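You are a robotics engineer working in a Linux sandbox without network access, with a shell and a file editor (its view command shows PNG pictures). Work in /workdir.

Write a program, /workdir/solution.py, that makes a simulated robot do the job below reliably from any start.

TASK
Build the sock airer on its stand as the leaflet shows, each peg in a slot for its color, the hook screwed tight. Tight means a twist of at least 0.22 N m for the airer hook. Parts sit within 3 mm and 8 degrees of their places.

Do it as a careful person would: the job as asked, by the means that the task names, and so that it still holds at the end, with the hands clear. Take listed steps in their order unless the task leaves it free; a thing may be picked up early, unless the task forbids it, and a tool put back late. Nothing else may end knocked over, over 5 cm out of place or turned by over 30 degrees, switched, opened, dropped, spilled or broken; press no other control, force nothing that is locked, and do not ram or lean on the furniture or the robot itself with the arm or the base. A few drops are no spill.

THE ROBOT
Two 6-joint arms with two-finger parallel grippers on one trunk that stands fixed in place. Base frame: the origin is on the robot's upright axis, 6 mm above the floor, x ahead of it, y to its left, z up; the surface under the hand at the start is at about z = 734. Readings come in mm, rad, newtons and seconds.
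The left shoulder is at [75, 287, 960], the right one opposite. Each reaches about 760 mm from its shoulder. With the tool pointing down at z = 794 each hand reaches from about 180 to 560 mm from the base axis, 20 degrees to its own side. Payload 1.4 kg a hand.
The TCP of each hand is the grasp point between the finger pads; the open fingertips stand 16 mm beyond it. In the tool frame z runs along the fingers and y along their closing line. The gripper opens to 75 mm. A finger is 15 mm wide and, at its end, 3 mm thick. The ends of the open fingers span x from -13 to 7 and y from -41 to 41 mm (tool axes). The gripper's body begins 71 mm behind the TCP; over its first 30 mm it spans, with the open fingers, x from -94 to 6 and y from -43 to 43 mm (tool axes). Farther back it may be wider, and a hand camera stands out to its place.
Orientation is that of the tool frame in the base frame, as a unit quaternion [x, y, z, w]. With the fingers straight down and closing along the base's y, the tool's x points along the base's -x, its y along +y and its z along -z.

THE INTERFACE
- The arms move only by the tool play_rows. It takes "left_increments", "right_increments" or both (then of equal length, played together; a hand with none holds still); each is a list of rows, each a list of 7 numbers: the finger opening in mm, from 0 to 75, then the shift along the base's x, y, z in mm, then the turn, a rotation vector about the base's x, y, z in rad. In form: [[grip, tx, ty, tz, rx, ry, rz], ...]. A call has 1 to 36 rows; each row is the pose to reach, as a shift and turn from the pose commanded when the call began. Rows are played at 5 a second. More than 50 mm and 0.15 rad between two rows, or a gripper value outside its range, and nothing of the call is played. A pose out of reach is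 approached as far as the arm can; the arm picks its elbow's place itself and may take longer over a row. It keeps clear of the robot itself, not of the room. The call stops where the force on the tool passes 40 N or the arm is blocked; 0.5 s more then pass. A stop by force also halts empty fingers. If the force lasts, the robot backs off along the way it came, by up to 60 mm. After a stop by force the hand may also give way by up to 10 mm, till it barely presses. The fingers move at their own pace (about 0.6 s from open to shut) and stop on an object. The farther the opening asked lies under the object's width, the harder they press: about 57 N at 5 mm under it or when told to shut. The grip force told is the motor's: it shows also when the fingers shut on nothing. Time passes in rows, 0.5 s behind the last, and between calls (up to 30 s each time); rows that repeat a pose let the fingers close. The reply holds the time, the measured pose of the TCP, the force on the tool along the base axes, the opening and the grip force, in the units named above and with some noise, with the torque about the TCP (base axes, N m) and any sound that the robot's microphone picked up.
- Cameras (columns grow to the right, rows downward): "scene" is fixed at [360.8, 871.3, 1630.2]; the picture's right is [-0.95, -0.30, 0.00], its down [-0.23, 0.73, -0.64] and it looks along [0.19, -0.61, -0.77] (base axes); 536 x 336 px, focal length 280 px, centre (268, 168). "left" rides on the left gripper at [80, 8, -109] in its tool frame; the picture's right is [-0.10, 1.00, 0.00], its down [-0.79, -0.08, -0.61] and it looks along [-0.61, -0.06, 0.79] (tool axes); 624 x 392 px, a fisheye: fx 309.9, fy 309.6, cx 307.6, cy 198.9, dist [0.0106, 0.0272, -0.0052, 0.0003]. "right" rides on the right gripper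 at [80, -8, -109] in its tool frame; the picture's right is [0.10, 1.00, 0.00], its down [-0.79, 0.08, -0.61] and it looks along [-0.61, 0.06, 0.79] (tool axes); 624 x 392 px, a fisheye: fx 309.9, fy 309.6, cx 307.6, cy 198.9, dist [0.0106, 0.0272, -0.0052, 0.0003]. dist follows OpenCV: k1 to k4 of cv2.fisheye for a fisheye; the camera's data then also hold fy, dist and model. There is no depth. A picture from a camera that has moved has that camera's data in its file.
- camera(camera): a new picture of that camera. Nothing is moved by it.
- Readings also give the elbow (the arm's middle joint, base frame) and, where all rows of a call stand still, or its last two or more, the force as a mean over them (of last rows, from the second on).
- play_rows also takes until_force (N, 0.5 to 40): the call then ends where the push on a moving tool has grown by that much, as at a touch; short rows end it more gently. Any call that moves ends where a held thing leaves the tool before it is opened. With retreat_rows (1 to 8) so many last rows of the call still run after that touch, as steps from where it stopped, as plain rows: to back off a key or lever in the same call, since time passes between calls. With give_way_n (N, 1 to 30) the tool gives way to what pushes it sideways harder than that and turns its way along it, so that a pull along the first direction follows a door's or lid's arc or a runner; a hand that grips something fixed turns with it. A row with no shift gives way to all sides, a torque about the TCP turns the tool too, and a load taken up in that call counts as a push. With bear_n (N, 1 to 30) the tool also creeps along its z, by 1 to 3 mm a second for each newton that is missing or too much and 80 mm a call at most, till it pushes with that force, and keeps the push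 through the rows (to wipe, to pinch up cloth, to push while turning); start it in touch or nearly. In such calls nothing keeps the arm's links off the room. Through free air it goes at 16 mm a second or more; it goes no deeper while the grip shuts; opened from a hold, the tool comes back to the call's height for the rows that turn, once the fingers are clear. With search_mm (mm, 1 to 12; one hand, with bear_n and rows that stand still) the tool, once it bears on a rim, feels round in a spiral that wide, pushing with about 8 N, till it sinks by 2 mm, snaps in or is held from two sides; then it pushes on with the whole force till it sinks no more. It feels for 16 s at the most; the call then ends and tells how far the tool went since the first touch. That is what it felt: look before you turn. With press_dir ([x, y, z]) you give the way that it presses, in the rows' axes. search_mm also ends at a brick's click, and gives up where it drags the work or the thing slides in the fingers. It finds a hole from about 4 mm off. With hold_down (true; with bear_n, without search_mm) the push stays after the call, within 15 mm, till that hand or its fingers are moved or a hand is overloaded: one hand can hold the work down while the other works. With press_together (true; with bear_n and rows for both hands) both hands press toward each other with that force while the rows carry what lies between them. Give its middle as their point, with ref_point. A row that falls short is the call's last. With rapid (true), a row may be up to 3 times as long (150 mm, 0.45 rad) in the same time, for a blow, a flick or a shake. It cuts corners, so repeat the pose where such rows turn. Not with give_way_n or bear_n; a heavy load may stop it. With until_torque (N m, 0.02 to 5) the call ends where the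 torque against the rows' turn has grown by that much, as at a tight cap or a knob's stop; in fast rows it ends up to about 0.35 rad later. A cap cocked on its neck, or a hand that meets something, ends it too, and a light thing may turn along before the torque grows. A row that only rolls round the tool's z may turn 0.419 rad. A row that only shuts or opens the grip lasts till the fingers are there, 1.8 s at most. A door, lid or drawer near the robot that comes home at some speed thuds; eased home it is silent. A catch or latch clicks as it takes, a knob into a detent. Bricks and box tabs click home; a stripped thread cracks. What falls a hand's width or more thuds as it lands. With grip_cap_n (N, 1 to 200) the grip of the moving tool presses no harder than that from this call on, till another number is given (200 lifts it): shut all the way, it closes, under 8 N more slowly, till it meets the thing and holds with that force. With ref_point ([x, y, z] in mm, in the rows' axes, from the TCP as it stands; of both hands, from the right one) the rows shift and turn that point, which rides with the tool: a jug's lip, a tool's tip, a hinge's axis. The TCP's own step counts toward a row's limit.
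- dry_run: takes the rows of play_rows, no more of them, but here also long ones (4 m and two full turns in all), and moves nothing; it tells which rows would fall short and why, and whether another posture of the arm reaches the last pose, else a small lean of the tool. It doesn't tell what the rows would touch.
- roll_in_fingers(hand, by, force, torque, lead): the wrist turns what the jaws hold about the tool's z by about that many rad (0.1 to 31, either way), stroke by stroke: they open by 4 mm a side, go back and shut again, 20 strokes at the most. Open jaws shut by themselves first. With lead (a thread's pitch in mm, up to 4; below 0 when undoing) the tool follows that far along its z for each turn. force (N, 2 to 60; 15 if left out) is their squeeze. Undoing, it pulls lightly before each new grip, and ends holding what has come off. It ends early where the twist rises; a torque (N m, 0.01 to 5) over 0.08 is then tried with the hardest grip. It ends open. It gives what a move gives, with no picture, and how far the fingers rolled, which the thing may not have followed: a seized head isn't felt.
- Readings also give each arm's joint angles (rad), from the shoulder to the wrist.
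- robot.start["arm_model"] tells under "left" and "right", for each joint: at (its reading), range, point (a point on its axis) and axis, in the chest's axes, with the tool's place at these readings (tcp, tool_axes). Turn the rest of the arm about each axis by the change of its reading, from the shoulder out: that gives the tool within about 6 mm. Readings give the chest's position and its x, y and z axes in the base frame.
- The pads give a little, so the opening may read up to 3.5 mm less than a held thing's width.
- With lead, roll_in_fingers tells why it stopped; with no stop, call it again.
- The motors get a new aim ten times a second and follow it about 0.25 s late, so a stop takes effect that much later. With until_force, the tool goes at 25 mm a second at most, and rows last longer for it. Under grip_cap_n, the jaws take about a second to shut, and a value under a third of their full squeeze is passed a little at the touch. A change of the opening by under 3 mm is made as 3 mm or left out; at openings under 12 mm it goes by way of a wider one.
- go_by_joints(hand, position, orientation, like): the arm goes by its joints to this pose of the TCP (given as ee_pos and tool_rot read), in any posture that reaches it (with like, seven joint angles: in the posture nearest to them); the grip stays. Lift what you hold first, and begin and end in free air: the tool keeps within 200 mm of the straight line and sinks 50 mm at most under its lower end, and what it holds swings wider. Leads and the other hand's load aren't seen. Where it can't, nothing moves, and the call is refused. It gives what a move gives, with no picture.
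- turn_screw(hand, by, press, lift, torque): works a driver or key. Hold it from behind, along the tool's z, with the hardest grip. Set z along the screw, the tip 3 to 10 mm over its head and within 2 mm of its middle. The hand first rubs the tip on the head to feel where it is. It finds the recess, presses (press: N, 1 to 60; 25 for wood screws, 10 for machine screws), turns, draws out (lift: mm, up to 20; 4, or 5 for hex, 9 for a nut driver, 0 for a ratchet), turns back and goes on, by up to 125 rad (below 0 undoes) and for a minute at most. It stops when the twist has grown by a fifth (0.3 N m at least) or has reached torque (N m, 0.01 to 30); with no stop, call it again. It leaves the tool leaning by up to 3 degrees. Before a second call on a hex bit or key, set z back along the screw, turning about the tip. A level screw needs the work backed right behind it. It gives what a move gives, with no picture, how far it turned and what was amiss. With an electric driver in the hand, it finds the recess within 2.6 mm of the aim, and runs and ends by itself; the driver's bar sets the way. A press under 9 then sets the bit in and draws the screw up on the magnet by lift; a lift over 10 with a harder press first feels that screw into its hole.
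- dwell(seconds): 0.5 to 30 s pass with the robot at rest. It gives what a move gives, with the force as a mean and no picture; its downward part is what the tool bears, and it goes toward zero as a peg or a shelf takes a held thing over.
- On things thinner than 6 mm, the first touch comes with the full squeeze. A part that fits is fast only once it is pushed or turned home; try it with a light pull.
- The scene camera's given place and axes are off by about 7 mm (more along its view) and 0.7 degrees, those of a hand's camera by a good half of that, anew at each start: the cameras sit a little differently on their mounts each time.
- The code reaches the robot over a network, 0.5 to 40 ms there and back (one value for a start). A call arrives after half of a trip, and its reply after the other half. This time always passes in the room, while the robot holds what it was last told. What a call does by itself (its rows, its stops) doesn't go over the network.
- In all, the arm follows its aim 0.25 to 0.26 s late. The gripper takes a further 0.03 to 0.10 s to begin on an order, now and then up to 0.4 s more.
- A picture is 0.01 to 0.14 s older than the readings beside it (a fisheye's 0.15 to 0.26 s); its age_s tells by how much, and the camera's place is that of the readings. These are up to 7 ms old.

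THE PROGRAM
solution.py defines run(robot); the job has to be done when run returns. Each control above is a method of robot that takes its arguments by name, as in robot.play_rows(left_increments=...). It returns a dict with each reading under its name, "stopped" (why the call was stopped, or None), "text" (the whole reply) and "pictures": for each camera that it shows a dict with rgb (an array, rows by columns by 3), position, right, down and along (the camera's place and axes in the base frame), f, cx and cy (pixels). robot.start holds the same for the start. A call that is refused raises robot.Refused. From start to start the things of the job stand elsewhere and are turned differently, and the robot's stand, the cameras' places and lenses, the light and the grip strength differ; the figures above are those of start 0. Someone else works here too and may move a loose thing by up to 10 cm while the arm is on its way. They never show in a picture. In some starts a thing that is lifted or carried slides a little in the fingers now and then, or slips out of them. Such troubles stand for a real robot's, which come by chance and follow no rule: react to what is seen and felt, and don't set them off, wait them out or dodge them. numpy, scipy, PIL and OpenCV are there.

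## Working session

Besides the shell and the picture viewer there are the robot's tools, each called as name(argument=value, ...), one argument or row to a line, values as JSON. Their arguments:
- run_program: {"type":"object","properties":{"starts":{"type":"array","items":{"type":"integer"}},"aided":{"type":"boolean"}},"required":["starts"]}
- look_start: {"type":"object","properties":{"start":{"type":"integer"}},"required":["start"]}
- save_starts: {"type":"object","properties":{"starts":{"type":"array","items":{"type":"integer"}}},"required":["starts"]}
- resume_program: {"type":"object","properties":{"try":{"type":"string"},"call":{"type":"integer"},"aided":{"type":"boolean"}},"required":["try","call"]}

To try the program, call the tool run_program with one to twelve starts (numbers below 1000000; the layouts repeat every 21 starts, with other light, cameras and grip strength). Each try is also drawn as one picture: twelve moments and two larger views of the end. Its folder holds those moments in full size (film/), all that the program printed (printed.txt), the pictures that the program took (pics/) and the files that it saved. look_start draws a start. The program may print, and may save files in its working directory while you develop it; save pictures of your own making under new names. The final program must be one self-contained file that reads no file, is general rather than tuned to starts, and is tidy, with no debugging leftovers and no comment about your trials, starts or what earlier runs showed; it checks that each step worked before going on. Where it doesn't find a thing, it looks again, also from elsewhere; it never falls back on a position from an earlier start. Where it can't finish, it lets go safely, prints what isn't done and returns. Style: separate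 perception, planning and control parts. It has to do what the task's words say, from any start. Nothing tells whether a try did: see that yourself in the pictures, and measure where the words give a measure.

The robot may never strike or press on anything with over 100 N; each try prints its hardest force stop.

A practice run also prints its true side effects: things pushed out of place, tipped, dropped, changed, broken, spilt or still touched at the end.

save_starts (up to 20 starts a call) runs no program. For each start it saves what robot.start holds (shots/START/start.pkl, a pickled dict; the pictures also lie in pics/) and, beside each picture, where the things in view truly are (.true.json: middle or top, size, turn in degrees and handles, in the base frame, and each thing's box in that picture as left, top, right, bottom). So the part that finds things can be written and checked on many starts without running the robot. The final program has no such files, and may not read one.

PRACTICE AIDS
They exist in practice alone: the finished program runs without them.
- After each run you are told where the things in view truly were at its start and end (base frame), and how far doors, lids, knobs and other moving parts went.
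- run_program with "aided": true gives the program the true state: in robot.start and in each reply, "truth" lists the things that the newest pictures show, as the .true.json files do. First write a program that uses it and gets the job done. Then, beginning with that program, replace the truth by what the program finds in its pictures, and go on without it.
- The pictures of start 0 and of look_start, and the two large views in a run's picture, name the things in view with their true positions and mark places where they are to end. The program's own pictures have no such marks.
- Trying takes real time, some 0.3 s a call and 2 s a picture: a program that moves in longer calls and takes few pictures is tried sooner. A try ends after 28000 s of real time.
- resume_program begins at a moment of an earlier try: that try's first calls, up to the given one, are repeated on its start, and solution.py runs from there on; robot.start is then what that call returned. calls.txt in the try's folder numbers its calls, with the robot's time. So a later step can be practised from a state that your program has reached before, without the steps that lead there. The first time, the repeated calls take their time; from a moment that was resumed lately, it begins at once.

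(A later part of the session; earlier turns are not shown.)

```bash
cd /workdir && cat src/j_control.py src/b_shapes.py
```

```text
# =============================================================================
# Control: one hand's moves, on soft joints with friction.
# =============================================================================

MOST_ROWS = 36
VERTICAL_STIFFNESS = 0.33  # N per mm
HOME_PUSH, HARDEST_PUSH = 9.0, 24.0


class Trouble(Exception):
    """A step that didn't work out and can be tried again."""


class Stuck(Exception):
    """A step that can't be done."""


class Hand:
    def __init__(self, robot, world, side):
        self.robot, self.world, self.side, self.arm = robot, world, side, world.arms[side]
        self.reply, self.grip = robot.start, FULL_GAP
        self.view = self.held = self.held_width = self.taken_from = None
        self.aim = self.arm.joints_from(robot.start)
        world.postures[self.arm] = Posture(self.aim, np.zeros(6), robot.start[side + '_finger_gap'])
        data = robot.start['pictures'][side]
        axes = Rotation.from_matrix(np.array([data['right'], data['down'], data['along']]).T).as_matrix()
        self.arm.camera_mount = inv(self.arm.fk(self.aim)) @ pose(data['position'], axes)
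        self.lens = Lens(data)

    @property
    def q(self):
        return self.world.postures[self.arm].q

    @property
    def gap(self):
        return self.world.postures[self.arm].gap

    @property
    def tool(self):
        return self.world.tool(self.arm)

    @property
    def grasp(self):
        return inv(self.held.local), 0.0, self.held_width

    def look(self):
        data = self.robot.camera(camera=self.side)['pictures'][self.side]
        return View(self.arm, self.world.postures[self.arm], Picture(data, self.arm.mount(), self.gap))

    def play(self, aims, **options):
        """Plays rows that command these postures. Only a stop that was asked for may cut them short."""
        for first in range(0, len(aims), MOST_ROWS):
            part, here = aims[first:first + MOST_ROWS], self.arm.fk(self.aim)
            rows = [[float(self.grip), *difference(t, here).tolist()] for t in self.arm.fk(part)]
            self.reply = self.robot.play_rows(**{self.side + '_increments': rows}, **options)
            before, q = self.world.postures[self.arm], self.arm.joints_from(self.reply)
            last_way = before.last_way
            for step in (np.diff(part, axis=0) if np.abs(q - before.q).max() > 0.05 and len(part) > 1 else [q - before.q]):
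                last_way = np.clip(last_way + step / 0.0015, -1, 1)
            self.world.postures[self.arm] = Posture(q, last_way, self.reply[self.side + '_finger_gap'])
            trouble = self.reply['stopped'] or ('out of reach' if 'out of reach' in self.reply['text'] else None)
            self.aim = q if trouble else part[-1]
            if self.held and self.gap < self.held_width - 4.5:
                body, self.held = self.held, None
                self.world.lose(body)
                raise Trouble(f'the {body.name} slipped out of the fingers')
            if trouble and 'until_torque' not in options:
                raise Trouble(trouble)
            if trouble:
                return

    def travel(self, waypoints):
        path = joint_line(self.arm, [self.aim, *waypoints[1:]])
        self.play(np.r_[path[:-1], np.linspace(path[-2] if len(path) > 1 else self.aim, path[-1], 6)[[3, 5]]])

    def set_grip(self, gap, **options):
        self.grip = float(np.clip(gap, 0, FULL_GAP))
        self.play(np.array([self.aim] * 3), **options)

    def exerted(self, components):
        """The force or twist that best explains by how much the command leads, friction included."""
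        leads = self.arm.jacobian(self.q)[components] / STIFFNESS / FRICTION_LEAD
        return np.linalg.lstsq(leads.T, (self.aim - self.q) / FRICTION_LEAD, rcond=None)[0]

    @property
    def push(self):
        return -self.exerted([0, 1, 2])[2]

    @property
    def twist(self):
        return self.exerted([0, 1, 2, 5])[3]

    def line_to(self, tool, step):
        d = difference(tool, self.tool)
        rows = max(1, math.ceil(max(norm(d[:3]) / step, norm(d[3:]) / 0.08)))
        return [nudged(self.tool, d * (k + 1) / rows) for k in range(rows)]

    def glide(self, tools, push=0.0, twist=0.0, **options):
        """Moves through these true poses, pushing down so hard and allowing for the joints' friction."""
        q = self.arm.readings_for(np.array([self.tool, *tools]))
        q += self.q - q[0]
        leads = [self.arm.lead_for(one, -push * Z, twist) for one in q[1:]] + FRICTION_LEAD * np.tanh(np.diff(q, axis=0) / 0.004)
        self.play_smoothly(q[1:] + leads, **options)

    def play_smoothly(self, aims, **options):
        aims = np.clip(aims, self.arm.low, self.arm.high)
        self.play(joint_line(self.arm, [self.aim, *aims], 14, 0.12), **options)

    def move_to(self, tool, push=0.0, step=10.0):
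        self.glide(self.line_to(tool, step), push)

    def press(self, push):
        """Pushes straight down where the tool is, and no longer to any side."""
        self.glide([self.tool], push)

    def nudge(self, d, step=10.0):
        """Shifts and turns the command, which goes on leading as it does."""
        q = self.arm.readings_for(np.array([self.tool, *self.line_to(nudged(self.tool, d), step)]))
        self.play_smoothly(self.aim + q[1:] - q[0])

    def settle(self, tool, tolerance=0.5, tries=7):
        """Works the tool up to a pose against the joints' friction. Tells whether it got there."""
        for attempt in range(tries + 1):
            d = difference(tool, self.tool)
            if max(norm(d[:2]), abs(d[2]) / 2.5, 100 * norm(d[3:])) < tolerance * (1 + attempt / 10):
                return True
            if attempt == tries or (attempt and norm(self.exerted([0, 1, 2])) > 6):
                break
            self.nudge(d * (1 if norm(d[:3]) > 5 else 0.6))
        return norm(d[:3]) < 2.5

    def lower(self, tool, tip, guided, push, enough=0.0):
        """Goes down toward a pose until it stops, and returns the height left.

        Until pins or a slot take over at the height `guided`, it steers the point `tip` of the tool frame.
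        """
        patience = 0.6
        for _ in range(45):
            d = difference(tool @ pose(tip), self.tool @ pose(tip))
            height = -d[2]
            if height < enough and guided:
                break
            if self.push > 3.0 or height < 0:
                before = self.tool[2, 3]
                self.nudge(np.r_[0, 0, min(0, (self.push - push) / VERTICAL_STIFFNESS), 0, 0, 0])
                if before - self.tool[2, 3] < 2 or height < 1.5:
                    break
            elif height > guided - 3:
                waiting = 0 < height - guided < 4 and guided and norm(d[:2]) + 50 * abs(d[5]) > patience
                patience += 0.07 * waiting
                down = 0.3 if waiting else np.clip((height - guided) / 2, 2.5, 8)
                self.nudge(difference(nudged(self.tool @ pose(tip), np.r_[0.6 * d[:2], -down, 0.5 * d[3:]]) @ pose(-tip), self.tool))
            else:
                self.nudge(np.r_[0, 0, -min(height + 4, 14), 0, 0, 0], 5)
        return self.tool[2, 3] - tool[2, 3]

    def rub(self, tool, push, widest):
        """Circles about a pose under a light push until the tool sinks or has strayed that far."""
        self.press(push)
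        height, turn = self.tool[2, 3] - tool[2, 3], np.arange(1, 9) / 8
        for lap in range(1, 9):
            circle = (lap + turn) * np.exp(2j * math.pi * turn)
            self.glide(shifted(tool, np.c_[circle.real, circle.imag, np.full(8, height)]), push)
            if self.tool[2, 3] - tool[2, 3] < height - 2.5 or norm((self.tool - tool)[:2, 3]) > widest:
                break

    def push_home(self, tool, loose, no_farther=False):
        """Pushes down to a pose against a snug fit, and on until it stops. Returns the height left.

        Above the height `loose` nothing should resist.
        """
        sliding = 0.0
        for _ in range(25):
            before = self.tool[2, 3] - tool[2, 3]
            self.move_to(shifted(tool, Z * (before - 9)), max(self.push, 1.0), 3.5)
            height = self.tool[2, 3] - tool[2, 3]
            sliding = self.push if before - height > 3 and height > -4 else sliding
            enough = max(HOME_PUSH, sliding + 4) if height < 1 else HARDEST_PUSH if height < loose else 7.0
            if self.push > enough or height < (3 if no_farther else -12):
                break
        return height

    def is_caught(self):
        """Tells whether the tool stays put when it pulls lightly to either side."""
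        start, q = self.tool, self.q
        for pull in (2, 3, 4, -2, -3, -4):
            self.play_smoothly(np.array([q + self.arm.lead_for(q, pull * start[:3, 1] - 1.5 * Z)]))
            if abs((self.tool - start)[:3, 3] @ start[:3, 1]) > 5:
                return False
        self.play_smoothly(np.array([q + self.arm.lead_for(q, -1.5 * Z)]))
        return True

    def rise(self, height):
        self.move_to(shifted(self.tool, Z * height), -1.0 if self.held else 0.0)
# =============================================================================
# The kit. Sizes are those of a kit of scale 1; the scale is measured at run time.
# =============================================================================

TABLE, WOOD, BROWN, DARK, STEEL, YELLOW, BLUE, RED, GREEN = range(9)


def corners(lo, hi):
    return np.array(list(itertools.product(*zip(lo, hi))), float)


def ring(radius, z, sides=12):
    a = np.arange(sides) * 2 * math.pi / sides
    return np.c_[radius * np.cos(a), radius * np.sin(a), np.full(sides, z)]


class Shape:
    """Convex pieces for hiding and collisions, and edge samples for fitting pictures.

    An edge sample is a row: point, tangent, the two face normals, rounding radius (-1: a hole's rim), material.
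    """

    def __init__(self):
        self.pieces, self.planes, self.material, self.edges = [], [], [], []

    def solid(self, points, material):
        hull = ConvexHull(points)
        self.pieces.append(hull.points)
        self.planes.append(np.unique(hull.equations.round(6) + 0.0, axis=0))
        self.material.append(material)
        return hull

    def edge(self, a, b, face_a, face_b, material, radius=0.0, spacing=4.0):
        a, b = np.array(a, float), np.array(b, float)
        count = int(max(1, min(40, round(norm(b - a) / spacing))))
        inset = radius * (np.array(face_a) + face_b)
        for t in (np.arange(count) + 1) / (count + 1):
            self.edges.append([*(a + t * (b - a) - inset), *unit(b - a), *face_a, *face_b, radius, material])

    def outline(self, points, material, radius=0.0, spacing=4.0):
        hull = ConvexHull(points)
        normals = hull.equations[:, :3]
        for i, (triangle, neighbours) in enumerate(zip(hull.simplices, hull.neighbors)):
            for k, j in enumerate(neighbours):
                if i < j and normals[i] @ normals[j] < 0.9995:
                    a, b = hull.points[np.delete(triangle, k)]
                    trim = radius * unit(b - a)
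                    self.edge(a + trim, b - trim, normals[i], normals[j], material, radius, spacing)

    def add(self, points, material, radius=0.0, spacing=4.0):
        self.solid(points, material)
        self.outline(points, material, radius, spacing)

    def slotted_strip(self, length, height, slots):
        half, side, (sx, sy) = length / 2, STRIP_WIDTH / 2, np.array(SLOT) / 2
        self.outline(corners((-half, -side, 0), (half, side, height)), WOOD)
        cuts = [-half] + [x + d for x in slots for d in (-sx, sx)] + [half]
        for a, b in zip(cuts[::2], cuts[1::2]):
            self.solid(corners((a, -sy, 0), (b, sy, height)), WOOD)
        for s in (-1, 1):
            self.solid(corners((-half, s * sy, 0), (half, s * side, height)), WOOD)
            for x in slots:
                self.edge((x - sx, s * sy, height), (x + sx, s * sy, height), Z, -s * Y, WOOD, spacing=3.5)
                self.edge((x + s * sx, -sy, height), (x + s * sx, sy, height), Z, -s * X, WOOD, spacing=2.5)

    def hole(self, x, z, radius, material, up=1):
        for out in ring(1, 0):
            self.edges.append([*(radius * out + (x, 0, z)), -out[1], out[0], 0, *(up * Z), *-out, -1.0, material])

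    def pin(self, x, bottom, top):
        self.solid(corners((x - PIN_RADIUS, -PIN_RADIUS, bottom), (x + PIN_RADIUS, PIN_RADIUS, top)), STEEL)

    def boxes(self):
        return [(piece.min(0), piece.max(0)) for piece in self.pieces]

    def done(self, *bounds):
        """Bounds are the few boxes that the arms keep clear of."""
        most = max(map(len, self.planes))
        self.planes = np.array([p[np.arange(most) % len(p)] for p in self.planes])
        self.low, self.high = np.vstack(self.pieces).min(0), np.vstack(self.pieces).max(0)
        self.bounds = np.array(bounds or [(self.low, self.high)], float)
        self.material, self.edges = np.array(self.material), np.array(self.edges, float).reshape(-1, 14)
        return self


STRIP_WIDTH, SLOT, PIN_RADIUS = 28.0, (18.0, 12.2), 4.0
BAR_LENGTH, BAR_HEIGHT, INNER_SLOT, OUTER_SLOT = 270.0, 12.0, 60.0, 115.0
SPINE_LENGTH, SPINE_HEIGHT, SPINE_BLOCKS, END_SLOT, NOTCH_PITCH, NOTCH_WIDTH = 336.0, 14.0, 22.0, 148.0, 100.0, 29.4
SIDE_PIN_TOP, STUD_TOP = 36.0, 47.0
COVER_LENGTH, COVER_HEIGHT = 228.0, 10.0
POST_PITCH, POST_TOP, POST_PIN_TOP = 50.0, 75.0, 97.0
RACK_SIZE, RACK_PITCH = (216.0, 200.0, 66.0), (54.0, 50.0)
RACK_PEGS = ((YELLOW, BLUE, YELLOW, BLUE), (BLUE, RED, BLUE, YELLOW), (YELLOW, BLUE, YELLOW, BLUE), (None, None, RED, YELLOW))
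CAP, PEG_NECK, PEG_REACH = (22.0, 16.0, 14.0), 13.7, 61.0
KNOB_RADIUS, KNOB_HEIGHT, KNOB_TOP, WIRE_RADIUS = 15.15, 15.9, 20.7, 2.0
WIRE = np.array([(0, 0, 22), (0, 0, 33)] + [(16 * math.cos(a), 0, 55 + 16 * math.sin(a)) for a in np.linspace(-35, 190, 8) * DEG])


def make_bar():
    shape = Shape()
    shape.slotted_strip(BAR_LENGTH, BAR_HEIGHT, (-OUTER_SLOT, -INNER_SLOT, INNER_SLOT, OUTER_SLOT))
    shape.hole(0, BAR_HEIGHT, 4.5, WOOD)
    return shape.done()


def make_spine():
    shape, side = Shape(), STRIP_WIDTH / 2
    shape.slotted_strip(SPINE_LENGTH, SPINE_HEIGHT, (-END_SLOT, END_SLOT))
    for s in (-1, 1):
        for a, b in ((NOTCH_WIDTH / 2, NOTCH_PITCH - NOTCH_WIDTH / 2), (NOTCH_PITCH + NOTCH_WIDTH / 2, 124)):
            shape.add(corners((s * a, -side, SPINE_HEIGHT), (s * b, side, SPINE_BLOCKS)), WOOD, spacing=6)
        shape.hole(s * POST_PITCH, SPINE_BLOCKS, 4.4, WOOD)
        shape.pin(s * NOTCH_PITCH, SPINE_HEIGHT, SIDE_PIN_TOP)
    shape.pin(0, SPINE_HEIGHT, STUD_TOP)
    return shape.done(((-SPINE_LENGTH / 2, -side, 0), (SPINE_LENGTH / 2, side, SPINE_HEIGHT)),
                      *[box for box in shape.boxes() if box[0][2] == SPINE_HEIGHT])


def make_cover():
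    shape = Shape()
    shape.add(corners((-COVER_LENGTH / 2, -STRIP_WIDTH / 2, 0), (COVER_LENGTH / 2, STRIP_WIDTH / 2, COVER_HEIGHT)), BROWN)
    for x in (-NOTCH_PITCH, 0, NOTCH_PITCH):
        shape.hole(x, COVER_HEIGHT, 4.5, BROWN)
    return shape.done()


def make_stand():
    shape = Shape()
    shape.add(corners((-85, -40, 0), (85, 40, 10)), DARK, 1.0, 7)
    for x in (-POST_PITCH, POST_PITCH):
        shape.add(corners((x - 15, -25, 0), (x + 15, 25, POST_TOP)), DARK, 1.0, 5)
        shape.pin(x, POST_TOP, POST_PIN_TOP)
    return shape.done(*shape.boxes())


def make_rack():
    shape, (x, y, z) = Shape(), np.array(RACK_SIZE) * (0.5, 0.5, 1)
    shape.add(corners((-x, -y, z - 10), (x, y, z)), DARK, spacing=10)
    for s in (-1, 1):
        shape.add(corners((s * x, -y, 0), (s * (x - 8), y, z - 10)), DARK, spacing=14)
    return shape.done()


def make_peg(colour):
    """Its origin is under the cap, where it rests on a slot."""
    shape, (x, y, z) = Shape(), np.array(CAP) * (0.5, 0.5, 1)
    shape.add(corners((-x, -y, 0), (x, y, z)), colour, 2.0, 3.5)
    shape.add(corners((-8.4, -5.6, -PEG_NECK), (8.4, 5.6, 0)), colour)
    for profile in (((8, PEG_NECK), (6.2, 32)), ((6.2, 32), (7.3, 38), (7.3, 51), (3.4, PEG_REACH))):
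        shape.add([(a * half, b * 5, -depth) for half, depth in profile for a in (-1, 1) for b in (-1, 1)], colour)
    return shape.done(shape.boxes()[0], ((-8, -5, -PEG_REACH), (8, 5, 0)))


def make_hook():
    """Its origin is in the knob's open face; the loop lies in the x-z plane."""
    shape = Shape()
    shape.add(np.r_[ring(KNOB_RADIUS, 0), ring(KNOB_RADIUS, KNOB_HEIGHT), ring(10.7, KNOB_TOP)], GREEN, spacing=3.5)
    shape.hole(0, 0, 4.2, GREEN, up=-1)
    blob = WIRE_RADIUS * np.r_[np.eye(3), -np.eye(3)]
    for a, b in zip(WIRE[:-1], WIRE[1:]):
        shape.solid(np.r_[a + blob, b + blob], STEEL)
    return shape.done(((-12.5, -12.5, 0), (12.5, 12.5, KNOB_TOP)), (WIRE.min(0) - WIRE_RADIUS, WIRE.max(0) + WIRE_RADIUS))


BAR, SPINE, COVER, STAND, RACK, HOOK = make_bar(), make_spine(), make_cover(), make_stand(), make_rack(), make_hook()
PEGS = {colour: make_peg(colour) for colour in (YELLOW, BLUE, RED)}
RACK_SLOTS = [(np.array([(i - 1.5) * RACK_PITCH[0], (j - 1.5) * RACK_PITCH[1], RACK_SIZE[2]]), colour)
              for j, row in enumerate(RACK_PEGS) for i, colour in enumerate(row) if colour]
```

```bash
cd /workdir && cat src/f_detect.py
```

```text
# =============================================================================
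# Perception 3: finding things of which nothing is known yet.
# =============================================================================

def colour_masks(picture):
    _, yellowness, redness = np.moveaxis(picture.features, -1, 0)
    bright = picture.rgb.max(2) > 0.25
    masks = {YELLOW: (yellowness > 0.3) & (redness < 0.25) & (redness > -0.08),
             BLUE: (yellowness < -0.27) & (redness < -0.12),
             RED: redness > 0.42,
             GREEN: (redness < -0.25) & (yellowness > -0.15)}
    return {colour: mask & picture.free & (bright | (colour == GREEN)) for colour, mask in masks.items()}


def blobs(picture, camera, height, colours, sizes, usable=True):
    """Patches of a colour whose size, at this height, is within the given range: colour, pixel, place."""
    found, masks = [], colour_masks(picture)
    for colour in colours:
        mask = cv2.morphologyEx((masks[colour] & usable).astype(np.uint8), cv2.MORPH_OPEN, np.ones((3, 3), np.uint8))
        _, _, stats, centres = cv2.connectedComponentsWithStats(mask)
        for area, pixel in zip(stats[1:, 4], centres[1:]):
            ray = camera[:3, :3] @ picture.lens.rays(pixel)
            distance = (height - camera[2, 3]) / min(ray[2], -1e-3)
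            if area >= 15 and sizes[0] < math.sqrt(area) * distance / picture.lens.f[0] < sizes[1]:
                found.append((colour, pixel, camera[:3, 3] + distance * ray))
    return found


def find_rack(picture, camera, table):
    """Matches the pattern of peg caps. Returns the rack's pose on the table, cap centres in its frame, and their pixels."""
    caps = np.array([slot + Z * CAP[2] / 2 for slot, _ in RACK_SLOTS])
    found = blobs(picture, camera, table + caps[0, 2], PEGS, (12, 32))
    if len(found) < 7:
        return None
    model, seen = caps[:, 0] + 1j * caps[:, 1], np.array([complex(*place[:2]) for _, _, place in found])
    alike = np.array([colour for _, colour in RACK_SLOTS])[:, None] == [colour for colour, _, _ in found]
    best = (6, None)
    for (a, i), (b, j) in itertools.combinations(np.argwhere(alike), 2):
        if not 0 < abs(model[a] - model[b]) < 120:
            continue
        turn = (seen[i] - seen[j]) / (model[a] - model[b])
        if 0.75 < abs(turn) < 1.35:
            origin = seen[i] - turn * model[a]
            distance = np.where(alike, np.abs((origin + turn * model)[:, None] - seen), np.inf)
            score = np.maximum(0, 1 - (distance.min(1) / 22) ** 2).sum()
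            if score > best[0]:
                best = score, (origin, turn, distance)
    if best[1] is None:
        return None
    origin, turn, distance = best[1]
    matched = distance.min(1) < 18
    pixels = np.array([pixel for _, pixel, _ in found])[distance.argmin(1)]
    return flat_pose((origin.real, origin.imag, 0), np.angle(turn)), caps[matched], pixels[matched]


def material_odds(picture):
    """For each pixel, how much it looks like table, wood, the brown strip, the dark stand or the green knob."""
    lightness, yellowness, redness = np.moveaxis(picture.features, -1, 0)

    def within(value, low, high, soft):
        return np.clip(np.minimum(value - low, high - value) / soft + 0.5, 0, 1)

    return {TABLE: within(lightness, -0.2, 1, 0.1) * within(yellowness, -0.13, 0.13, 0.08) * within(redness, -0.07, 0.07, 0.04),
            WOOD: within(lightness, -0.42, 1, 0.1) * within(yellowness, 0.2, 1.2, 0.1) * within(redness, 0.03, 0.27, 0.05),
            BROWN: within(lightness, -0.9, -0.2, 0.1) * within(yellowness, 0.15, 1.2, 0.1) * within(redness, 0.2, 0.7, 0.08),
            DARK: within(lightness, -2, -0.3, 0.1) * within(yellowness, -0.3, 0.12, 0.08) * within(redness, -0.14, 0.1, 0.05),
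            GREEN: within(yellowness, -0.15, 0.8, 0.1) * within(redness, -1.2, -0.22, 0.1)}


def silhouette(picture, camera, solids, skip=None):
    covered = np.zeros(picture.free.shape, np.uint8)
    for shape, t, scale in solids:
        for piece, material in zip(shape.pieces, shape.material):
            if material == skip:
                continue
            points = apply(inv(camera) @ t, scale * (piece if len(piece) > 8 else (piece[:, None] + piece).reshape(-1, 3) / 2))
            if points[:, 2].min() > 0:
                cv2.fillConvexPoly(covered, cv2.convexHull((8 * picture.lens.project(points)).round().astype(np.int32)), 1, shift=3)
    return covered


@dataclass
class Sight:
    """A picture, where it was taken from, and its pixels that no known thing covers."""
    picture: Picture
    camera: np.ndarray
    usable: np.ndarray

    @staticmethod
    def of(world, view, without=()):
        camera = world.camera(view)
        covered = silhouette(view.picture, camera, [world.solid(body) for body in world.bodies if body not in without])
        return Sight(view.picture, camera, view.picture.free & (cv2.dilate(covered, np.ones((3, 3), np.uint8)) == 0))

    def pixels(self, points):
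        return self.picture.lens.project(apply(inv(self.camera), points))

    def shows(self, points):
        uv = self.pixels(points)
        free = self.picture.is_free(uv)
        u, v = np.moveaxis(np.where(free[..., None], uv, 0).round().astype(int), -1, 0)
        return free & self.usable[v, u]

    def likeness(self, solids, colour):
        """For each solid, how well its outline agrees with the patch of this colour that it lies on."""
        masks = [silhouette(self.picture, self.camera, [solid], STEEL) for solid in solids]
        x, y, w, h = cv2.boundingRect(np.bitwise_or.reduce(masks))
        window = np.s_[y:y + h, x:x + w]
        usable = self.usable[window]
        patch = colour_masks(self.picture)[colour][window] & usable
        masks = np.array([mask[window] > 0 for mask in masks]) & usable
        return ((masks & patch).sum((1, 2)) + 1) / ((masks | patch).sum((1, 2)) + 10)

    def wire_contrast(self, places, scale):
        """For each pose of the hook, how much a thin line stands out where its wire would be."""
        wire = scale * np.concatenate([np.linspace(a, b, 3, endpoint=False) for a, b in zip(WIRE[:-1], WIRE[1:])])
        points = np.array([apply(t, wire) for t in places])
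        across = unit(np.cross(np.gradient(points, axis=1), points - self.camera[:3, 3]))
        left, a, b, c, right = (self.picture.sample(self.picture.features, self.pixels(points + d * across))
                                for d in (-4.5, -1.1, 0, 1.1, 4.5))
        contrast = np.mean([np.minimum(*(np.linalg.norm(v - side, axis=-1) for side in (left, right))) for v in (a, b, c)], 0)
        contrast = np.clip(contrast - 0.7 * np.linalg.norm(left - right, axis=-1), 0, 0.1)
        return (np.sqrt(contrast) * self.shows(points)).mean(1)

    def hole_contrast(self, places, scale):
        """For each pose of the hook, whether the knob's hole shows dark where it should."""
        points = np.array([apply(t, scale * np.r_[ring(2, 0, 6), ring(9, 0, 6)]) for t in places])
        lightness = self.picture.sample(self.picture.features, self.pixels(points))[..., 0]
        facing = np.array([t[:3, 2] @ unit(t[:3, 3] - self.camera[:3, 3]) for t in places])
        darkness = np.median(lightness[:, 6:], axis=1) - lightness[:, :6].min(1)
        return np.clip(darkness - 0.12, -0.12, 0.12) * np.clip(3 * facing - 0.6, 0, 1)


def resting(shape, scale, r, xy):
    """The pose on the table with this attitude and with the first piece's middle over xy."""
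    points = scale * np.vstack(shape.pieces) @ r.T
    return pose(np.r_[xy - (scale * r @ shape.pieces[0].mean(0))[:2], -points[:, 2].min()], r)


def lying(shape, roll):
    """The attitude in which a thing that is rolled so lies on its first piece and on its far end, which points along x."""
    way = np.sign(shape.pieces[-1][:, 2].mean() - shape.pieces[0][:, 2].mean())
    r = turns(1, way * (90 + np.arange(20)) * DEG) @ rot(Z * roll)
    head, tail = ((np.vstack(pieces) @ r[:, 2].T).min(0) for pieces in (shape.pieces[:1], shape.pieces[1:]))
    return r[np.abs(head - tail).argmin()]


def settled(shape, scale, local):
    """The pose on the table that a thing falls into from one that is near it."""
    r = local[:3, :3]
    if shape.material[0] in (WOOD, BROWN) or r[2, 2] > UPRIGHT:
        axis = r[:, np.abs(r[2]).argmax()]
        r = rot(unit(np.cross(axis, Z * np.sign(axis[2]))) * math.acos(min(1, abs(axis[2])))) @ r
    return resting(shape, scale, r, apply(local, scale * shape.pieces[0].mean(0))[:2])


def spots_of(sights, height, colour, sizes):
    """Places where the pictures agree on a patch of a colour, the best attested first; with each, the sights that show it best."""
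    found = [(sight, place) for sight in sights for _, _, place in blobs(sight.picture, sight.camera, height, [colour], sizes, sight.usable)]

    def worth(entry):
        sight, place = entry
        away = sight.camera[:3, 3] - place
        return sight.shows(place + np.r_[ring(22, 0), ring(50, -8)]).mean() ** 2 * away[2] / norm(away) ** 2

    while found:
        places = np.array([place for _, place in found])
        near = np.linalg.norm(places[:, None] - places, axis=2) < 14
        best = near[near.sum(1).argmax()]
        yield np.median(places[best], axis=0), sorted(itertools.compress(found, best), key=worth)[::-1][:4]
        found = list(itertools.compress(found, ~best))


def hook_poses(spot, witnesses, table, scale, most=4):
    """The likeliest poses on the table, with their scores, for a hook whose knob is at this spot."""
    attitudes = [np.eye(3)] + [lying(HOOK, roll * DEG) for roll in (-110, -70, 70, 110)]
    places = [resting(HOOK, scale, rot(Z * yaw * DEG) @ r, spot[:2]) for r in attitudes for yaw in range(0, 360, 6)]
    scores = 0
    for sight, place in witnesses:
        raised = [shifted(t, np.r_[(place - spot)[:2], table]) for t in places]
        scores += (sight.likeness([(HOOK, t, scale) for t in raised], GREEN) + 2 * sight.wire_contrast(raised, scale)
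                   + sight.hole_contrast(raised, scale))
    axes = np.array(places)[:, :3, 2]
    for _ in range(most):
        k = scores.argmax()
        yield scores[k] / len(witnesses), places[k]
        scores[axes @ axes[k] > 0.85] = -np.inf


class TopView:
    """What the pictures show on a level plane, as maps of each material."""

    CELL = 2.5

    def __init__(self, sights, height, low=(-350, -750), high=(1000, 1200)):
        self.corner = np.array(low, float)
        self.size = np.ceil((high - self.corner) / self.CELL).astype(int)
        self.xy = self.corner + self.CELL * np.dstack(np.indices(self.size))
        points = np.dstack([self.xy, np.full(self.size, height)]).astype(np.float32)
        self.weight = np.zeros(self.size, np.float32)
        totals = dict.fromkeys((TABLE, WOOD, BROWN, DARK, GREEN), 0)
        for sight in sights:
            picture, camera, usable = sight.picture, sight.camera, sight.usable
            seen = apply(inv(camera), points).astype(np.float32)
            uv = picture.lens.project(seen).astype(np.float32)
            distance = np.linalg.norm(seen, axis=-1)
            steepness = (camera[2, 3] - height) / distance
            weight = cv2.remap(usable.astype(np.float32), uv, None, cv2.INTER_NEAREST) * (steepness > 0.35)
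            weight *= steepness ** 4 * (400 / np.maximum(distance, 200)) ** 2
            self.weight += weight
            for material, odds in material_odds(picture).items():
                totals[material] = totals[material] + weight * cv2.remap(odds, uv, None, cv2.INTER_LINEAR)
        self.maps = {material: total / (self.weight + 1e-6) for material, total in totals.items()}
        self.maps[None] = np.maximum(self.maps[TABLE], 0.6 * (self.weight == 0))

    def cells(self, places):
        """Places are complex numbers: x + 1j * y."""
        return tuple(np.clip(((v - c) / self.CELL).round().astype(int), 0, n - 1)
                     for v, c, n in zip((places.real, places.imag), self.corner, self.size))

    def region(self, points):
        """The cells within the hull of these points."""
        outline = cv2.convexHull(np.stack(self.cells(points[:, :2] @ (1, 1j))[::-1], 1).astype(np.int32))
        return cv2.fillConvexPoly(np.zeros(self.size, np.uint8), outline, 1) > 0

    def footprint(self, shape, t, scale, margin=0.0):
        return self.region(apply(t, scale * (np.vstack(shape.pieces)[:, None] + ring(margin, 0, 6)).reshape(-1, 3)))

    def matches(self, material, length, width, most=4):
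        """Poses on the table for a rectangle of this material with bare table around it, the likeliest first."""
        along, ends, sides = np.linspace(-1, 1, 14)[:, None] * (length / 2 - 5), np.array([[-1], [1]]), np.array([-1j, 1j])
        across = np.array([-1j, 0, 1j]) * (width / 2 - 5)
        inside, beside = (along + sides * (width / 2 - 4)).ravel(), (along + sides * (width / 2 + 8)).ravel()
        tips, beyond = (ends * (length / 2 + d) + across for d in (-5, 6))

        def scores(centres, yaws):
            def mean(kind, points):
                return self.maps[kind][self.cells(centres[:, None] + np.exp(1j * yaws)[:, None] * points)].mean(1)

            return (mean(material, inside) ** 2 * mean(None, beside) * (0.5 + 0.5 * mean(None, beyond.ravel()))
                    * (0.3 + 0.7 * mean(material, tips[0]) * mean(material, tips[1])))

        window = int(2 * width / self.CELL)
        likely = (cv2.blur(self.maps[material], (5, 5)) > 0.45) & (cv2.blur(self.maps[None], (window, window)) > 0.2)
        centres = self.xy[::2, ::2][likely[::2, ::2]] @ (1, 1j)
        yaws = np.arange(0, 180, 2.5) * DEG
        table = np.array([scores(centres, np.full(len(centres), yaw)) for yaw in yaws])
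        for _ in range(most):
            if table.max(initial=0) < 0.1:
                return
            k, i = np.unravel_index(table.argmax(), table.shape)
            table[np.outer(np.abs(wrap(yaws - yaws[k], math.pi)) < 0.3, np.abs(centres - centres[i]) < 0.8 * STRIP_WIDTH)] = 0
            dx, dy, turn = grid(np.arange(-8, 9), np.arange(-8, 9), np.arange(-8, 9) * 0.4 * DEG)
            values = scores(centres[i] + dx + 1j * dy, yaws[k] + turn)
            dx, dy, turn = (np.average(v, weights=(values / values.max()) ** 30) for v in (dx, dy, turn))
            yield flat_pose((centres[i].real + dx, centres[i].imag + dy, 0), yaws[k] + turn)

    def cover_up(self, shape, t, scale):
        """Takes a thing that has been found off the maps."""
        covered = self.footprint(shape, t, scale, 7)
        for material, values in self.maps.items():
            values[covered] = 0.6 if material is None else 0
```

```bash
cd /workdir && cat src/h_grasps.py src/g_space.py
```

```text
# =============================================================================
# Planning 2: ways to hold a part, and which of them take it from where it is to where it belongs.
# =============================================================================

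JAW_PLAY, HOOK_PLAY, HOVER = 12.0, 30.0, 22.0
TIP_REACH, TIP_HALF_WIDTH, MOST_TILT = 15.5, 6.0, 64
REGRASP_COST, OVERHANG_COST, MISHAP_COST, TILTED_TURN_COST, MOST_LEGS = 3.0, 5.0, 0.7, 7.0, 3


@dataclass
class Grasps:
    """Tool poses in the part's frame, what speaks against each, and the part's width between the pads."""
    tools: np.ndarray
    costs: np.ndarray
    widths: np.ndarray
    upright_only: np.ndarray

    @staticmethod
    def of(found, upright_only=()):
        every = [*upright_only, *found]
        return Grasps(*(np.array([one[k] for one in every]) for k in range(3)), np.arange(len(every)) < len(upright_only))


def pinches(point, closing, width, rooms, cost=0.0, step=4):
    """Pinches about a point, tilted about the closing line. For each (up, room), the tips stay within that room under the point."""
    up = unit(rooms[0][0] - closing * (closing @ rooms[0][0]))
    for y, tilt in itertools.product((closing, -closing), np.arange(-MOST_TILT, MOST_TILT + 1, step) * DEG):
        r = np.c_[np.cross(y, -up), y, -up] @ rot(Y * tilt)
        backs = [TIP_REACH + (TIP_HALF_WIDTH * abs(way @ r[:, 0]) - room) / -(way @ r[:, 2]) for way, room in rooms if way @ r[:, 2] < -0.4]
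        yield pose(point - max([3.0, *backs]) * r[:, 2], r), cost + 0.8 * (tilt + 10 * DEG) ** 2, width


def pinches_of(shape, scale, up):
    """How a part can be pinched while this direction of its frame points up."""
    found = []
    if shape is HOOK:
        point, width, on_face = scale * Z * KNOB_HEIGHT / 2, 1.93 * scale * KNOB_RADIUS, (Z, scale * KNOB_HEIGHT / 2 - 3)
        if up[2] > UPRIGHT:
            for closing in ring(1, 0)[2:5]:
                found += pinches(point, closing, width, [on_face])
        else:
            found += pinches(point, unit(np.cross(up, Z)), width, [(up, scale * KNOB_RADIUS - 5), on_face])
    elif shape in PEGS.values():
        size = scale * np.array(CAP)
        for k, closing in enumerate((X, Y)):
            if abs(up[k]) < 0.75:
                rooms = [(up, size[1 - k] / 2 - 2)] * int(up[2] < UPRIGHT) + [(Z, size[2] / 2 - 3.5)]
                found += pinches(Z * size[2] / 2, closing, size[k], rooms, cost=1 - k)
    elif abs(up[1]) < up[2]:
        size = scale * (shape.bounds[0, 1] - shape.bounds[0, 0])
        for x in np.linspace(9 - size[0] / 2, size[0] / 2 - 9, 2 * round(size[0] / 30) + 1):
            found += pinches(np.array([x, 0, size[2] / 2]), Y, size[1], [(up, size[2] / 2 - 2)], (x / 110) ** 2, 8)
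    alone = Space(-np.inf, [(shape, np.eye(4), scale)], fixtures=())
    return [one for one in found if alone.clearance(one[0], gripper_balls(one[2] + JAW_PLAY)) > 1.5]


@dataclass(eq=False)
class Station:
    """Where a part is taken or let go."""
    parent: object  # None is the table; an arm already holds the part
    local: np.ndarray
    place: np.ndarray
    depth: float = 0.0  # over which pins or a slot guide the part
    cost: float = 0.0
    play: float = JAW_PLAY
    body: Body = None
    turn: float = 0.0  # that the part has to be given there, clockwise
    rest: np.ndarray = None  # where it comes to rest on its parent
    slide: np.ndarray = None  # the first move of dragging it there
    righted: np.ndarray = None  # where it stands after being let go leaning

    @property
    def lift(self):
        return self.depth + HOVER

    def tools(self, grasps, which, step):
        """The tool's poses for some of the grasps, over the part's turn."""
        turned = [nudged(self.place, np.r_[0, 0, 0, -Z * turn]) for turn in np.linspace(0, self.turn, 1 + math.ceil(self.turn / step))]
        tools = np.array(turned)[:, None] @ grasps.tools[which]
        return tools if self.righted is None else np.where(grasps.upright_only[which, None, None], self.righted @ grasps.tools[which], tools)


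@dataclass
class Leg:
    arm: Arm
    grasp: np.ndarray
    width: float
    source: Station
    goal: Station


def strain(arm, tools):
    """What speaks against these tool poses; infinite out of reach."""
    q = arm.readings_for(tools, 1)
    slack, lean = arm.slack(q), np.abs(q[..., 4] - math.pi / 2)
    wrist = np.linalg.norm((arm.chain(q)[..., 3, :] - arm.foot)[..., :2], axis=-1)
    cost = 2 * np.maximum(0, 0.9 - q[..., 2]) + 3 * np.maximum(0, 0.25 - slack) + 0.3 * lean ** 2 + 3 * np.maximum(0, lean - 1)
    return np.where((slack > 0.05) & (wrist > 170), cost, np.inf)


def room_for(space, arm, gap, tool, lift):
    """The gripper's clearance at a pose and straight above it. The fingertips may come a little closer."""
    balls = gripper_balls(gap, arm.sign)
    tips = balls[:, 2] > 8
    room = space.clearance(tool, balls[tips]) + 1
    for height in np.linspace(0, lift, 2 + int(lift / 25)):
        if room > 0:
            room = min(room, space.clearance(shifted(tool, Z * height), balls[~tips]))
    return room


def cheapest_chain(table, first, between, last, direct):
    """The cost and the (station, way, station) legs of the best chain in a table of costs by station and way of holding."""
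    rows, arrived, trail, best = first, np.zeros(len(first)), [], (np.inf, [])
    for _ in range(MOST_LEGS):
        options = arrived[:, None] + table[rows]
        holding, origin = options.min(0), rows[options.argmin(0)]
        ends = holding + table[last]
        if ends.min() < best[0] and (trail or direct):
            goal, way = np.unravel_index(ends.argmin(), ends.shape)
            legs = [(origin[way], way, last[goal])]
            for earlier_origin, ways in trail[::-1]:
                way = ways[legs[0][0] - between[0]]
                legs.insert(0, (earlier_origin[way], way, legs[0][0]))
            best = ends.min(), legs
        if not len(between) or best[0] < holding.min() + REGRASP_COST:
            break
        options = holding + table[between]
        trail.append((origin, options.argmin(1)))
        rows, arrived = between, options.min(1) + REGRASP_COST
    return best


def cost_table(arms, grasps, space, stations):
    """What speaks against each way of holding at each station, as far as that can be told without looking for collisions."""
    balls = gripper_balls(grasps.widths.min() + JAW_PLAY)[-40:]
    heights = np.array([apply(tool, balls[:, :3]) for tool in grasps.tools])
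    table = np.full((len(stations), len(arms), len(grasps.tools)), np.inf)
    for rows, station in zip(table, stations):
        up = station.place[2]
        fit = ((heights @ up[:3] + up[3] - balls[:, 3]).min(1) > space.floor) & ~(grasps.upright_only & (up[2] < UPRIGHT))
        if station.turn:
            fit &= -grasps.tools[:, 2, 2] > math.cos(MOST_TILT * DEG)
        tools = station.tools(grasps, fit, 1.1)
        costs = grasps.costs[fit] / 2 + station.cost + MISHAP_COST * space.risk(tools[0]) ** 2
        costs += TILTED_TURN_COST * (1 + tools[0, :, 2, 2]) * (station.turn > 0)
        tools = np.r_[tools, shifted(tools[:1], Z * station.lift)]
        rows[:, fit] = [strain(arm, tools).max(0) + costs for arm in arms]
    return table.reshape(len(stations), -1)


def plan_route(arms, grasps, space, sources, goals, stops=(), later_space=None):
    """The cost and the legs of the best way from a source to a goal, by way of stops where needed.

    A source on an arm is held with the last of the grasps.
    With a later space, the part has to go to a stop first, and all but its first pick-up has to fit into that space.
    """
    if not goals or not sources or not len(grasps.tools):
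        return np.inf, []
    stations, count, checked = [*sources, *goals, *stops], len(grasps.tools), set()
    first, last, between = np.split(np.arange(len(stations)), [len(sources), len(sources) + len(goals)])
    table = cost_table(arms, grasps, space, stations)
    if isinstance(sources[0].parent, Arm):
        way = (arms.index(sources[0].parent) + 1) * count - 1
        table[0], table[0, way] = np.inf, 0
        checked.add((0, way))
    while True:
        cost, legs = cheapest_chain(table, first, between, last, direct=not later_space)
        unchecked = {(k, way) for a, way, b in legs for k in (a, b)} - checked
        if not unchecked:
            return cost, [Leg(arms[way // count], grasps.tools[way % count], grasps.widths[way % count], stations[a], stations[b])
                          for a, way, b in legs]
        checked |= unchecked
        for k, way in unchecked:
            station, (arm, grasp) = stations[k], divmod(way, count)
            room = functools.partial(room_for, space if k in first else later_space or space, arms[arm], grasps.widths[grasp] + station.play)
            tools = station.tools(grasps, [grasp], 0.3)[:, 0]
            least = min(room(tool, station.lift) for tool in tools)
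            table[k, way] += 0.12 * max(0, 10 - least) + OVERHANG_COST * (room(tools[0], 130) < 2) if least > 2 else np.inf


def plan_strokes(arms, space, centre, scale):
    """For the knob of a hook at this place: the arm, the grasp and the run of yaws that turn it farthest at one go."""
    yaws, best = np.arange(0, 360, 6) * DEG, (-np.inf, None)
    for arm, (grasp, cost, width) in itertools.product(arms, pinches_of(HOOK, scale, Z)):
        if grasp[1, 1] < 0.99:
            continue
        tools = poses(centre, turns(2, yaws)) @ grasp
        free = strain(arm, tools) < 1.45
        free[free] = [room_for(space, arm, width + HOOK_PLAY, tool, 0) > 2 for tool in tools[free]]
        runs = [np.argmin(np.r_[np.roll(free, -k), False]) for k in range(len(yaws))]
        k = np.argmax(runs)
        span = (runs[k] - 1) * yaws[1]
        if span > 0.6 and min(span, math.pi) - cost > best[0]:
            spare = max(0, span - math.pi - 0.2) / 2
            best = min(span, math.pi) - cost, (arm, grasp, width, yaws[k] + spare, yaws[k] + span - spare)
    return best[1]


def top_points(shape, t, scale):
    """Where a fingertip can press on a part that lies about, the best place first."""
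    if shape is HOOK:
        inside = [Z * KNOB_HEIGHT / 2] + [WIRE[2:].mean(0)] * int(t[2, 2] < UPRIGHT)
    elif shape in PEGS.values():
        inside = [-Z * PEG_NECK / 2, Z * CAP[2] / 2, -Z * 44]
    else:
        inside = [X * x for x in sorted(np.linspace(10 - shape.high[0], shape.high[0] - 10, 12), key=abs)]
    points = apply(t, scale * np.array(inside))
    depths = np.array([cast([(shape, t, scale)], point + 1000 * Z, unit(ring(6, -1000, 6)))[0] for point in points])
    heights = np.where(np.isfinite(depths), 1000 - depths, 0)
    return [point + Z * row.max() for point, row in zip(points, heights) if np.ptp(row) < 4 or abs(t[2, 2]) < UPRIGHT]


def plan_touch(arms, space, points, way=np.zeros(3)):
    """The arm and the pose in which shut fingers best touch one of the points from above and can follow a way from there."""
    pitch, lean, roll = grid(np.arange(-8, 65, 6) * DEG, np.arange(-30, 31, 15) * DEG, np.arange(-90, 91, 45) * DEG)
    options = []
    for arm, (rank, point) in itertools.product(arms, enumerate(points)):
        r = turns(2, math.atan2(*(point - arm.foot)[1::-1])) @ turns(1, -pitch) @ turns(0, lean) @ turns(2, roll) @ DOWN
        tools = poses(point + np.outer(np.abs(r[:, 2]) @ (TIP_HALF_WIDTH, 2, 0), Z) - (TIP_REACH - 0.5) * r[..., 2], r)
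        costs = strain(arm, shifted(tools, np.array([0 * Z, Z * HOVER, way, way + Z * HOVER])[:, None])).max(0)
        costs += 0.15 * rank + 1 + r[:, 2, 2] + 0.2 * np.abs(roll)
        options += [(cost, arm, tool) for cost, tool in zip(costs, tools) if np.isfinite(cost)]
    for _, arm, tool in sorted(options, key=lambda option: option[0]):
        balls = gripper_balls(0, arm.sign)
        path = shifted(tool, np.r_[np.linspace(0 * Z, way, 2 + int(norm(way) / 20)), [Z * HOVER, way + Z * HOVER]])
        if all(space.clearance(one, balls[balls[:, 2] < 3]) > 3.5 for one in path):
            return arm, tool
    return None


def free_places(top, room, balls, attitudes, near, count):
    """Poses for a part on the table, picked from all over the cells that have room; with each, the room it leaves."""
    rng = np.random.default_rng(0)
    cells = np.argwhere(room > 30)
    if not len(cells):
        return []
    centres = top.xy[tuple(cells[rng.integers(len(cells), size=60 * count)].T)]
    places = (poses(np.c_[centres, np.zeros(len(centres))], turns(2, rng.uniform(0, 2 * math.pi, len(centres))))
              @ np.array(attitudes)[rng.integers(len(attitudes), size=len(centres))])
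    points = np.einsum('nij,kj->nki', places[:, :2, :3], balls[:, :3]) + places[:, None, :2, 3]
    left = room[top.cells(points @ (1, 1j))].min(1)
    order = np.argsort(np.linalg.norm(centres - near[:2], axis=1) * rng.uniform(0.1, 1, len(centres)) + 1e6 * (left < 18))
    return [(places[k], left[k]) for k in order[:count] if left[k] >= 18]


def slides(room_at, points, step=15.0, farthest=330.0):
    """Where points on the table can be slid to in one straight move or two: (first move, whole shift, cost) for each place."""
    lengths = np.arange(1, farthest / step) * step
    moves = ring(1, 0, 24)[:, None] * lengths[:, None]
    least = np.minimum(room_at(points) - 2, 12)

    def reachable(origin):
        needed = np.minimum(least + 0.04 * (norm(origin) + lengths[:, None]), 12)
        return moves[np.cumprod((room_at(points + origin + moves[:, :, None]) > needed).all(2), axis=1) > 0]

    found, firsts = {}, reachable(np.zeros(3))
    for first, second in [(first, np.zeros(3)) for first in firsts] + [(first, second) for first in firsts[::3] for second in reachable(first)[::2]]:
        cost, cell = (norm(first) + norm(second) + 60 * second.any()) / 100, tuple(((first + second) / (2 * step)).round())
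        if cell not in found or cost < found[cell][2]:
            found[cell] = first, first + second, cost
    return list(found.values())
# =============================================================================
# Planning 1: free space, ways through it, and places to look from.
# =============================================================================

TRUNK = pose((0, 0, 700)), np.array([172.0, 400.0, 230.0])
FAR = 60.0


def shape_balls(shape, scale):
    """Points along the edges of a shape's bounds, as balls."""
    points = []
    for lo, hi in shape.bounds:
        longest = np.argmax(hi - lo)
        points += itertools.product(*(np.linspace(lo[k], hi[k], 2 + int((hi[k] - lo[k]) / 14) * (k == longest)) for k in range(3)))
    return np.c_[np.array(points) * scale, np.zeros(len(points))]


def carried(balls, t):
    return np.c_[apply(t, balls[:, :3]), balls[:, 3]]


class Space:
    """The table and boxes on it. Solids are (shape, pose, scale); mishaps are tool poses at which a step went wrong."""

    def __init__(self, floor, solids, fixtures=(TRUNK,), mishaps=()):
        boxes = [*fixtures] + [(t @ pose(scale * (lo + hi) / 2), scale * (hi - lo) / 2)
                               for shape, t, scale in solids for lo, hi in shape.bounds]
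        self.floor, self.mishaps = floor, mishaps
        self.frames, self.halves = np.array([inv(t) for t, _ in boxes]), np.array([half for _, half in boxes])

    def risk(self, tools):
        """How many mishaps there have been near each tool pose."""
        return sum((np.linalg.norm((tools - t)[..., :3, 3], axis=-1) < 45) & ((tools * t)[..., :3, :3].sum((-1, -2)) > 2.88) for t in self.mishaps)

    def box_distances(self, points, near=slice(None)):
        frames = self.frames[near]
        local = (points @ frames[:, :3, :3].reshape(-1, 3).T).reshape(len(points), -1, 3) + frames[:, :3, 3]
        beyond = np.abs(local) - self.halves[near]
        return np.sqrt((np.maximum(beyond, 0) ** 2).sum(2)) + np.minimum(beyond.max(2), 0)

    def clearance(self, t, balls, floor=True):
        """The least distance of balls that ride with each pose from anything, up to FAR."""
        middle = (balls[:, :3].min(0) + balls[:, :3].max(0)) / 2
        size = (np.linalg.norm(balls[:, :3] - middle, axis=1) + balls[:, 3]).max()
        result = []
        for one in np.reshape(t, (-1, 4, 4)):
            points = apply(one, balls[:, :3])
            lowest = (points[:, 2] - balls[:, 3]).min()
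            least = min(FAR, lowest - self.floor if floor else FAR)
            near = self.box_distances(apply(one, middle[None]))[0] < size + FAR
            if near.any():
                least = min(least, (self.box_distances(points, near).min(1) - balls[:, 3]).min())
            result.append(least)
        return np.reshape(result, np.shape(t)[:-2])


def joint_line(arm, waypoints, length=32.0, turn=0.11):
    """Postures along straight lines in joint space, in steps of at most this length and turn; without the first."""
    path = []
    for a, b in zip(waypoints[:-1], waypoints[1:]):
        t = arm.fk(np.linspace(a, b, 9))
        spin = np.arccos(np.clip((np.einsum('nij,nij->n', t[1:, :3, :3], t[:-1, :3, :3]) - 1) / 2, -1, 1))
        steps = 8 * max(np.linalg.norm(np.diff(t[:, :3, 3], axis=0), axis=1).max() / length, spin.max() / turn)
        path.append(np.linspace(a, b, max(1, math.ceil(steps)) + 1)[1:])
    return np.concatenate(path)


def find_way(arm, start, goal, space, balls):
    """Waypoints from one posture to another that keep clear, by raising the arm as far as needed."""
    ends = space.clearance(arm.true_tool(np.array([start, goal])), balls)
    places = arm.fk(np.array([start, goal]))[:, :3, 3]

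    def raised(q, height, back):
        t = arm.fk(q)
        inward = unit((arm.foot - t[:3, 3]) * (1, 1, 0))
        for extra in range(0, 130, 10):
            via = arm.ik(shifted(t, Z * height + inward * (back + extra)))
            if via[2] > min(q[2], 0.55):
                break
        return np.clip(via, arm.low + 0.03, arm.high - 0.03)

    def spare(waypoints):
        path = joint_line(arm, waypoints, 16, 0.08)
        away = np.linalg.norm(arm.fk(path)[:, None, :3, 3] - places, axis=2)
        needed = np.minimum(24, (np.minimum(ends, 24) - 4 + 0.2 * away).min(1))
        room = space.clearance(arm.true_tool(path), balls)
        return (room - needed).min() - 100 * (room.min() < min(3, ends.min() - 3))

    def ways_out(q):
        steps = arm.ik(shifted(arm.fk(q), np.vstack([ring(radius, 0) for radius in (30, 65, 110)])))
        return [[q, step, raised(step, space.floor + 260 - arm.fk(q)[2, 3], 0)] for step in [q, *steps[arm.slack(steps) > 0]]]

    def ways():
        yield [start, goal]
        for top, back in ((25, 0), (60, 0), (100, 20), (150, 40), (100, 110), (210, 60)):
            yield [start, *(raised(q, places[:, 2].max() + top - place[2], back) for q, place in zip((start, goal), places)), goal]
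        yield max(ways_out(start), key=spare) + max(ways_out(goal), key=spare)[::-1]

    best = (-25, None)
    for waypoints in ways():
        best = max(best, (spare(waypoints), waypoints), key=lambda way: way[0])
        if best[0] >= 0:
            break
    return best[1]


def posture_at(arm, azimuth, radius, height, pitch, roll=0.0):
    """The posture with the tool leaning outward at this place; azimuth is toward the arm's own side."""
    heading = rot(Z * arm.sign * azimuth)
    t = pose(arm.foot + heading @ (radius, 0, height), heading @ rot(-Y * pitch) @ rot(Z * roll) @ DOWN)
    return np.clip(arm.ik(t), arm.low + 0.1, arm.high - 0.1)


def viewpoints(arm, lens, point, distance, roll=None, least_elbow=0.6):
    """Postures that show a point ahead of the fingers, the steepest and nearest first."""
    rolls = np.arange(-105, 106, 35) * DEG if roll is None else [roll]
    pitch, lean, spin, away = grid(np.arange(-10, 56, 8) * DEG, np.arange(-24, 25, 12) * DEG, rolls, distance * np.array([1, 1.15, 1.35, 1.6, 2]))
    heading = math.atan2(*(point - arm.foot)[1::-1])
    r = turns(2, heading) @ turns(1, -pitch) @ turns(0, lean) @ turns(2, spin) @ DOWN
    mount = arm.mount()
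    sight = r @ (mount[:3, :3] @ lens.rays(lens.centre - (0, 0.27 * lens.f[1])))
    q = arm.readings_for(poses(point - sight * away[:, None] - r @ mount[:3, 3], r))
    cost = away / distance + 2.5 * (1 + sight[:, 2]) + 0.15 * np.abs(spin) + 0.3 * np.abs(lean)
    return q[[k for k in np.argsort(cost) if arm.slack(q[k]) > 0.1 and q[k, 2] > least_elbow]]
```

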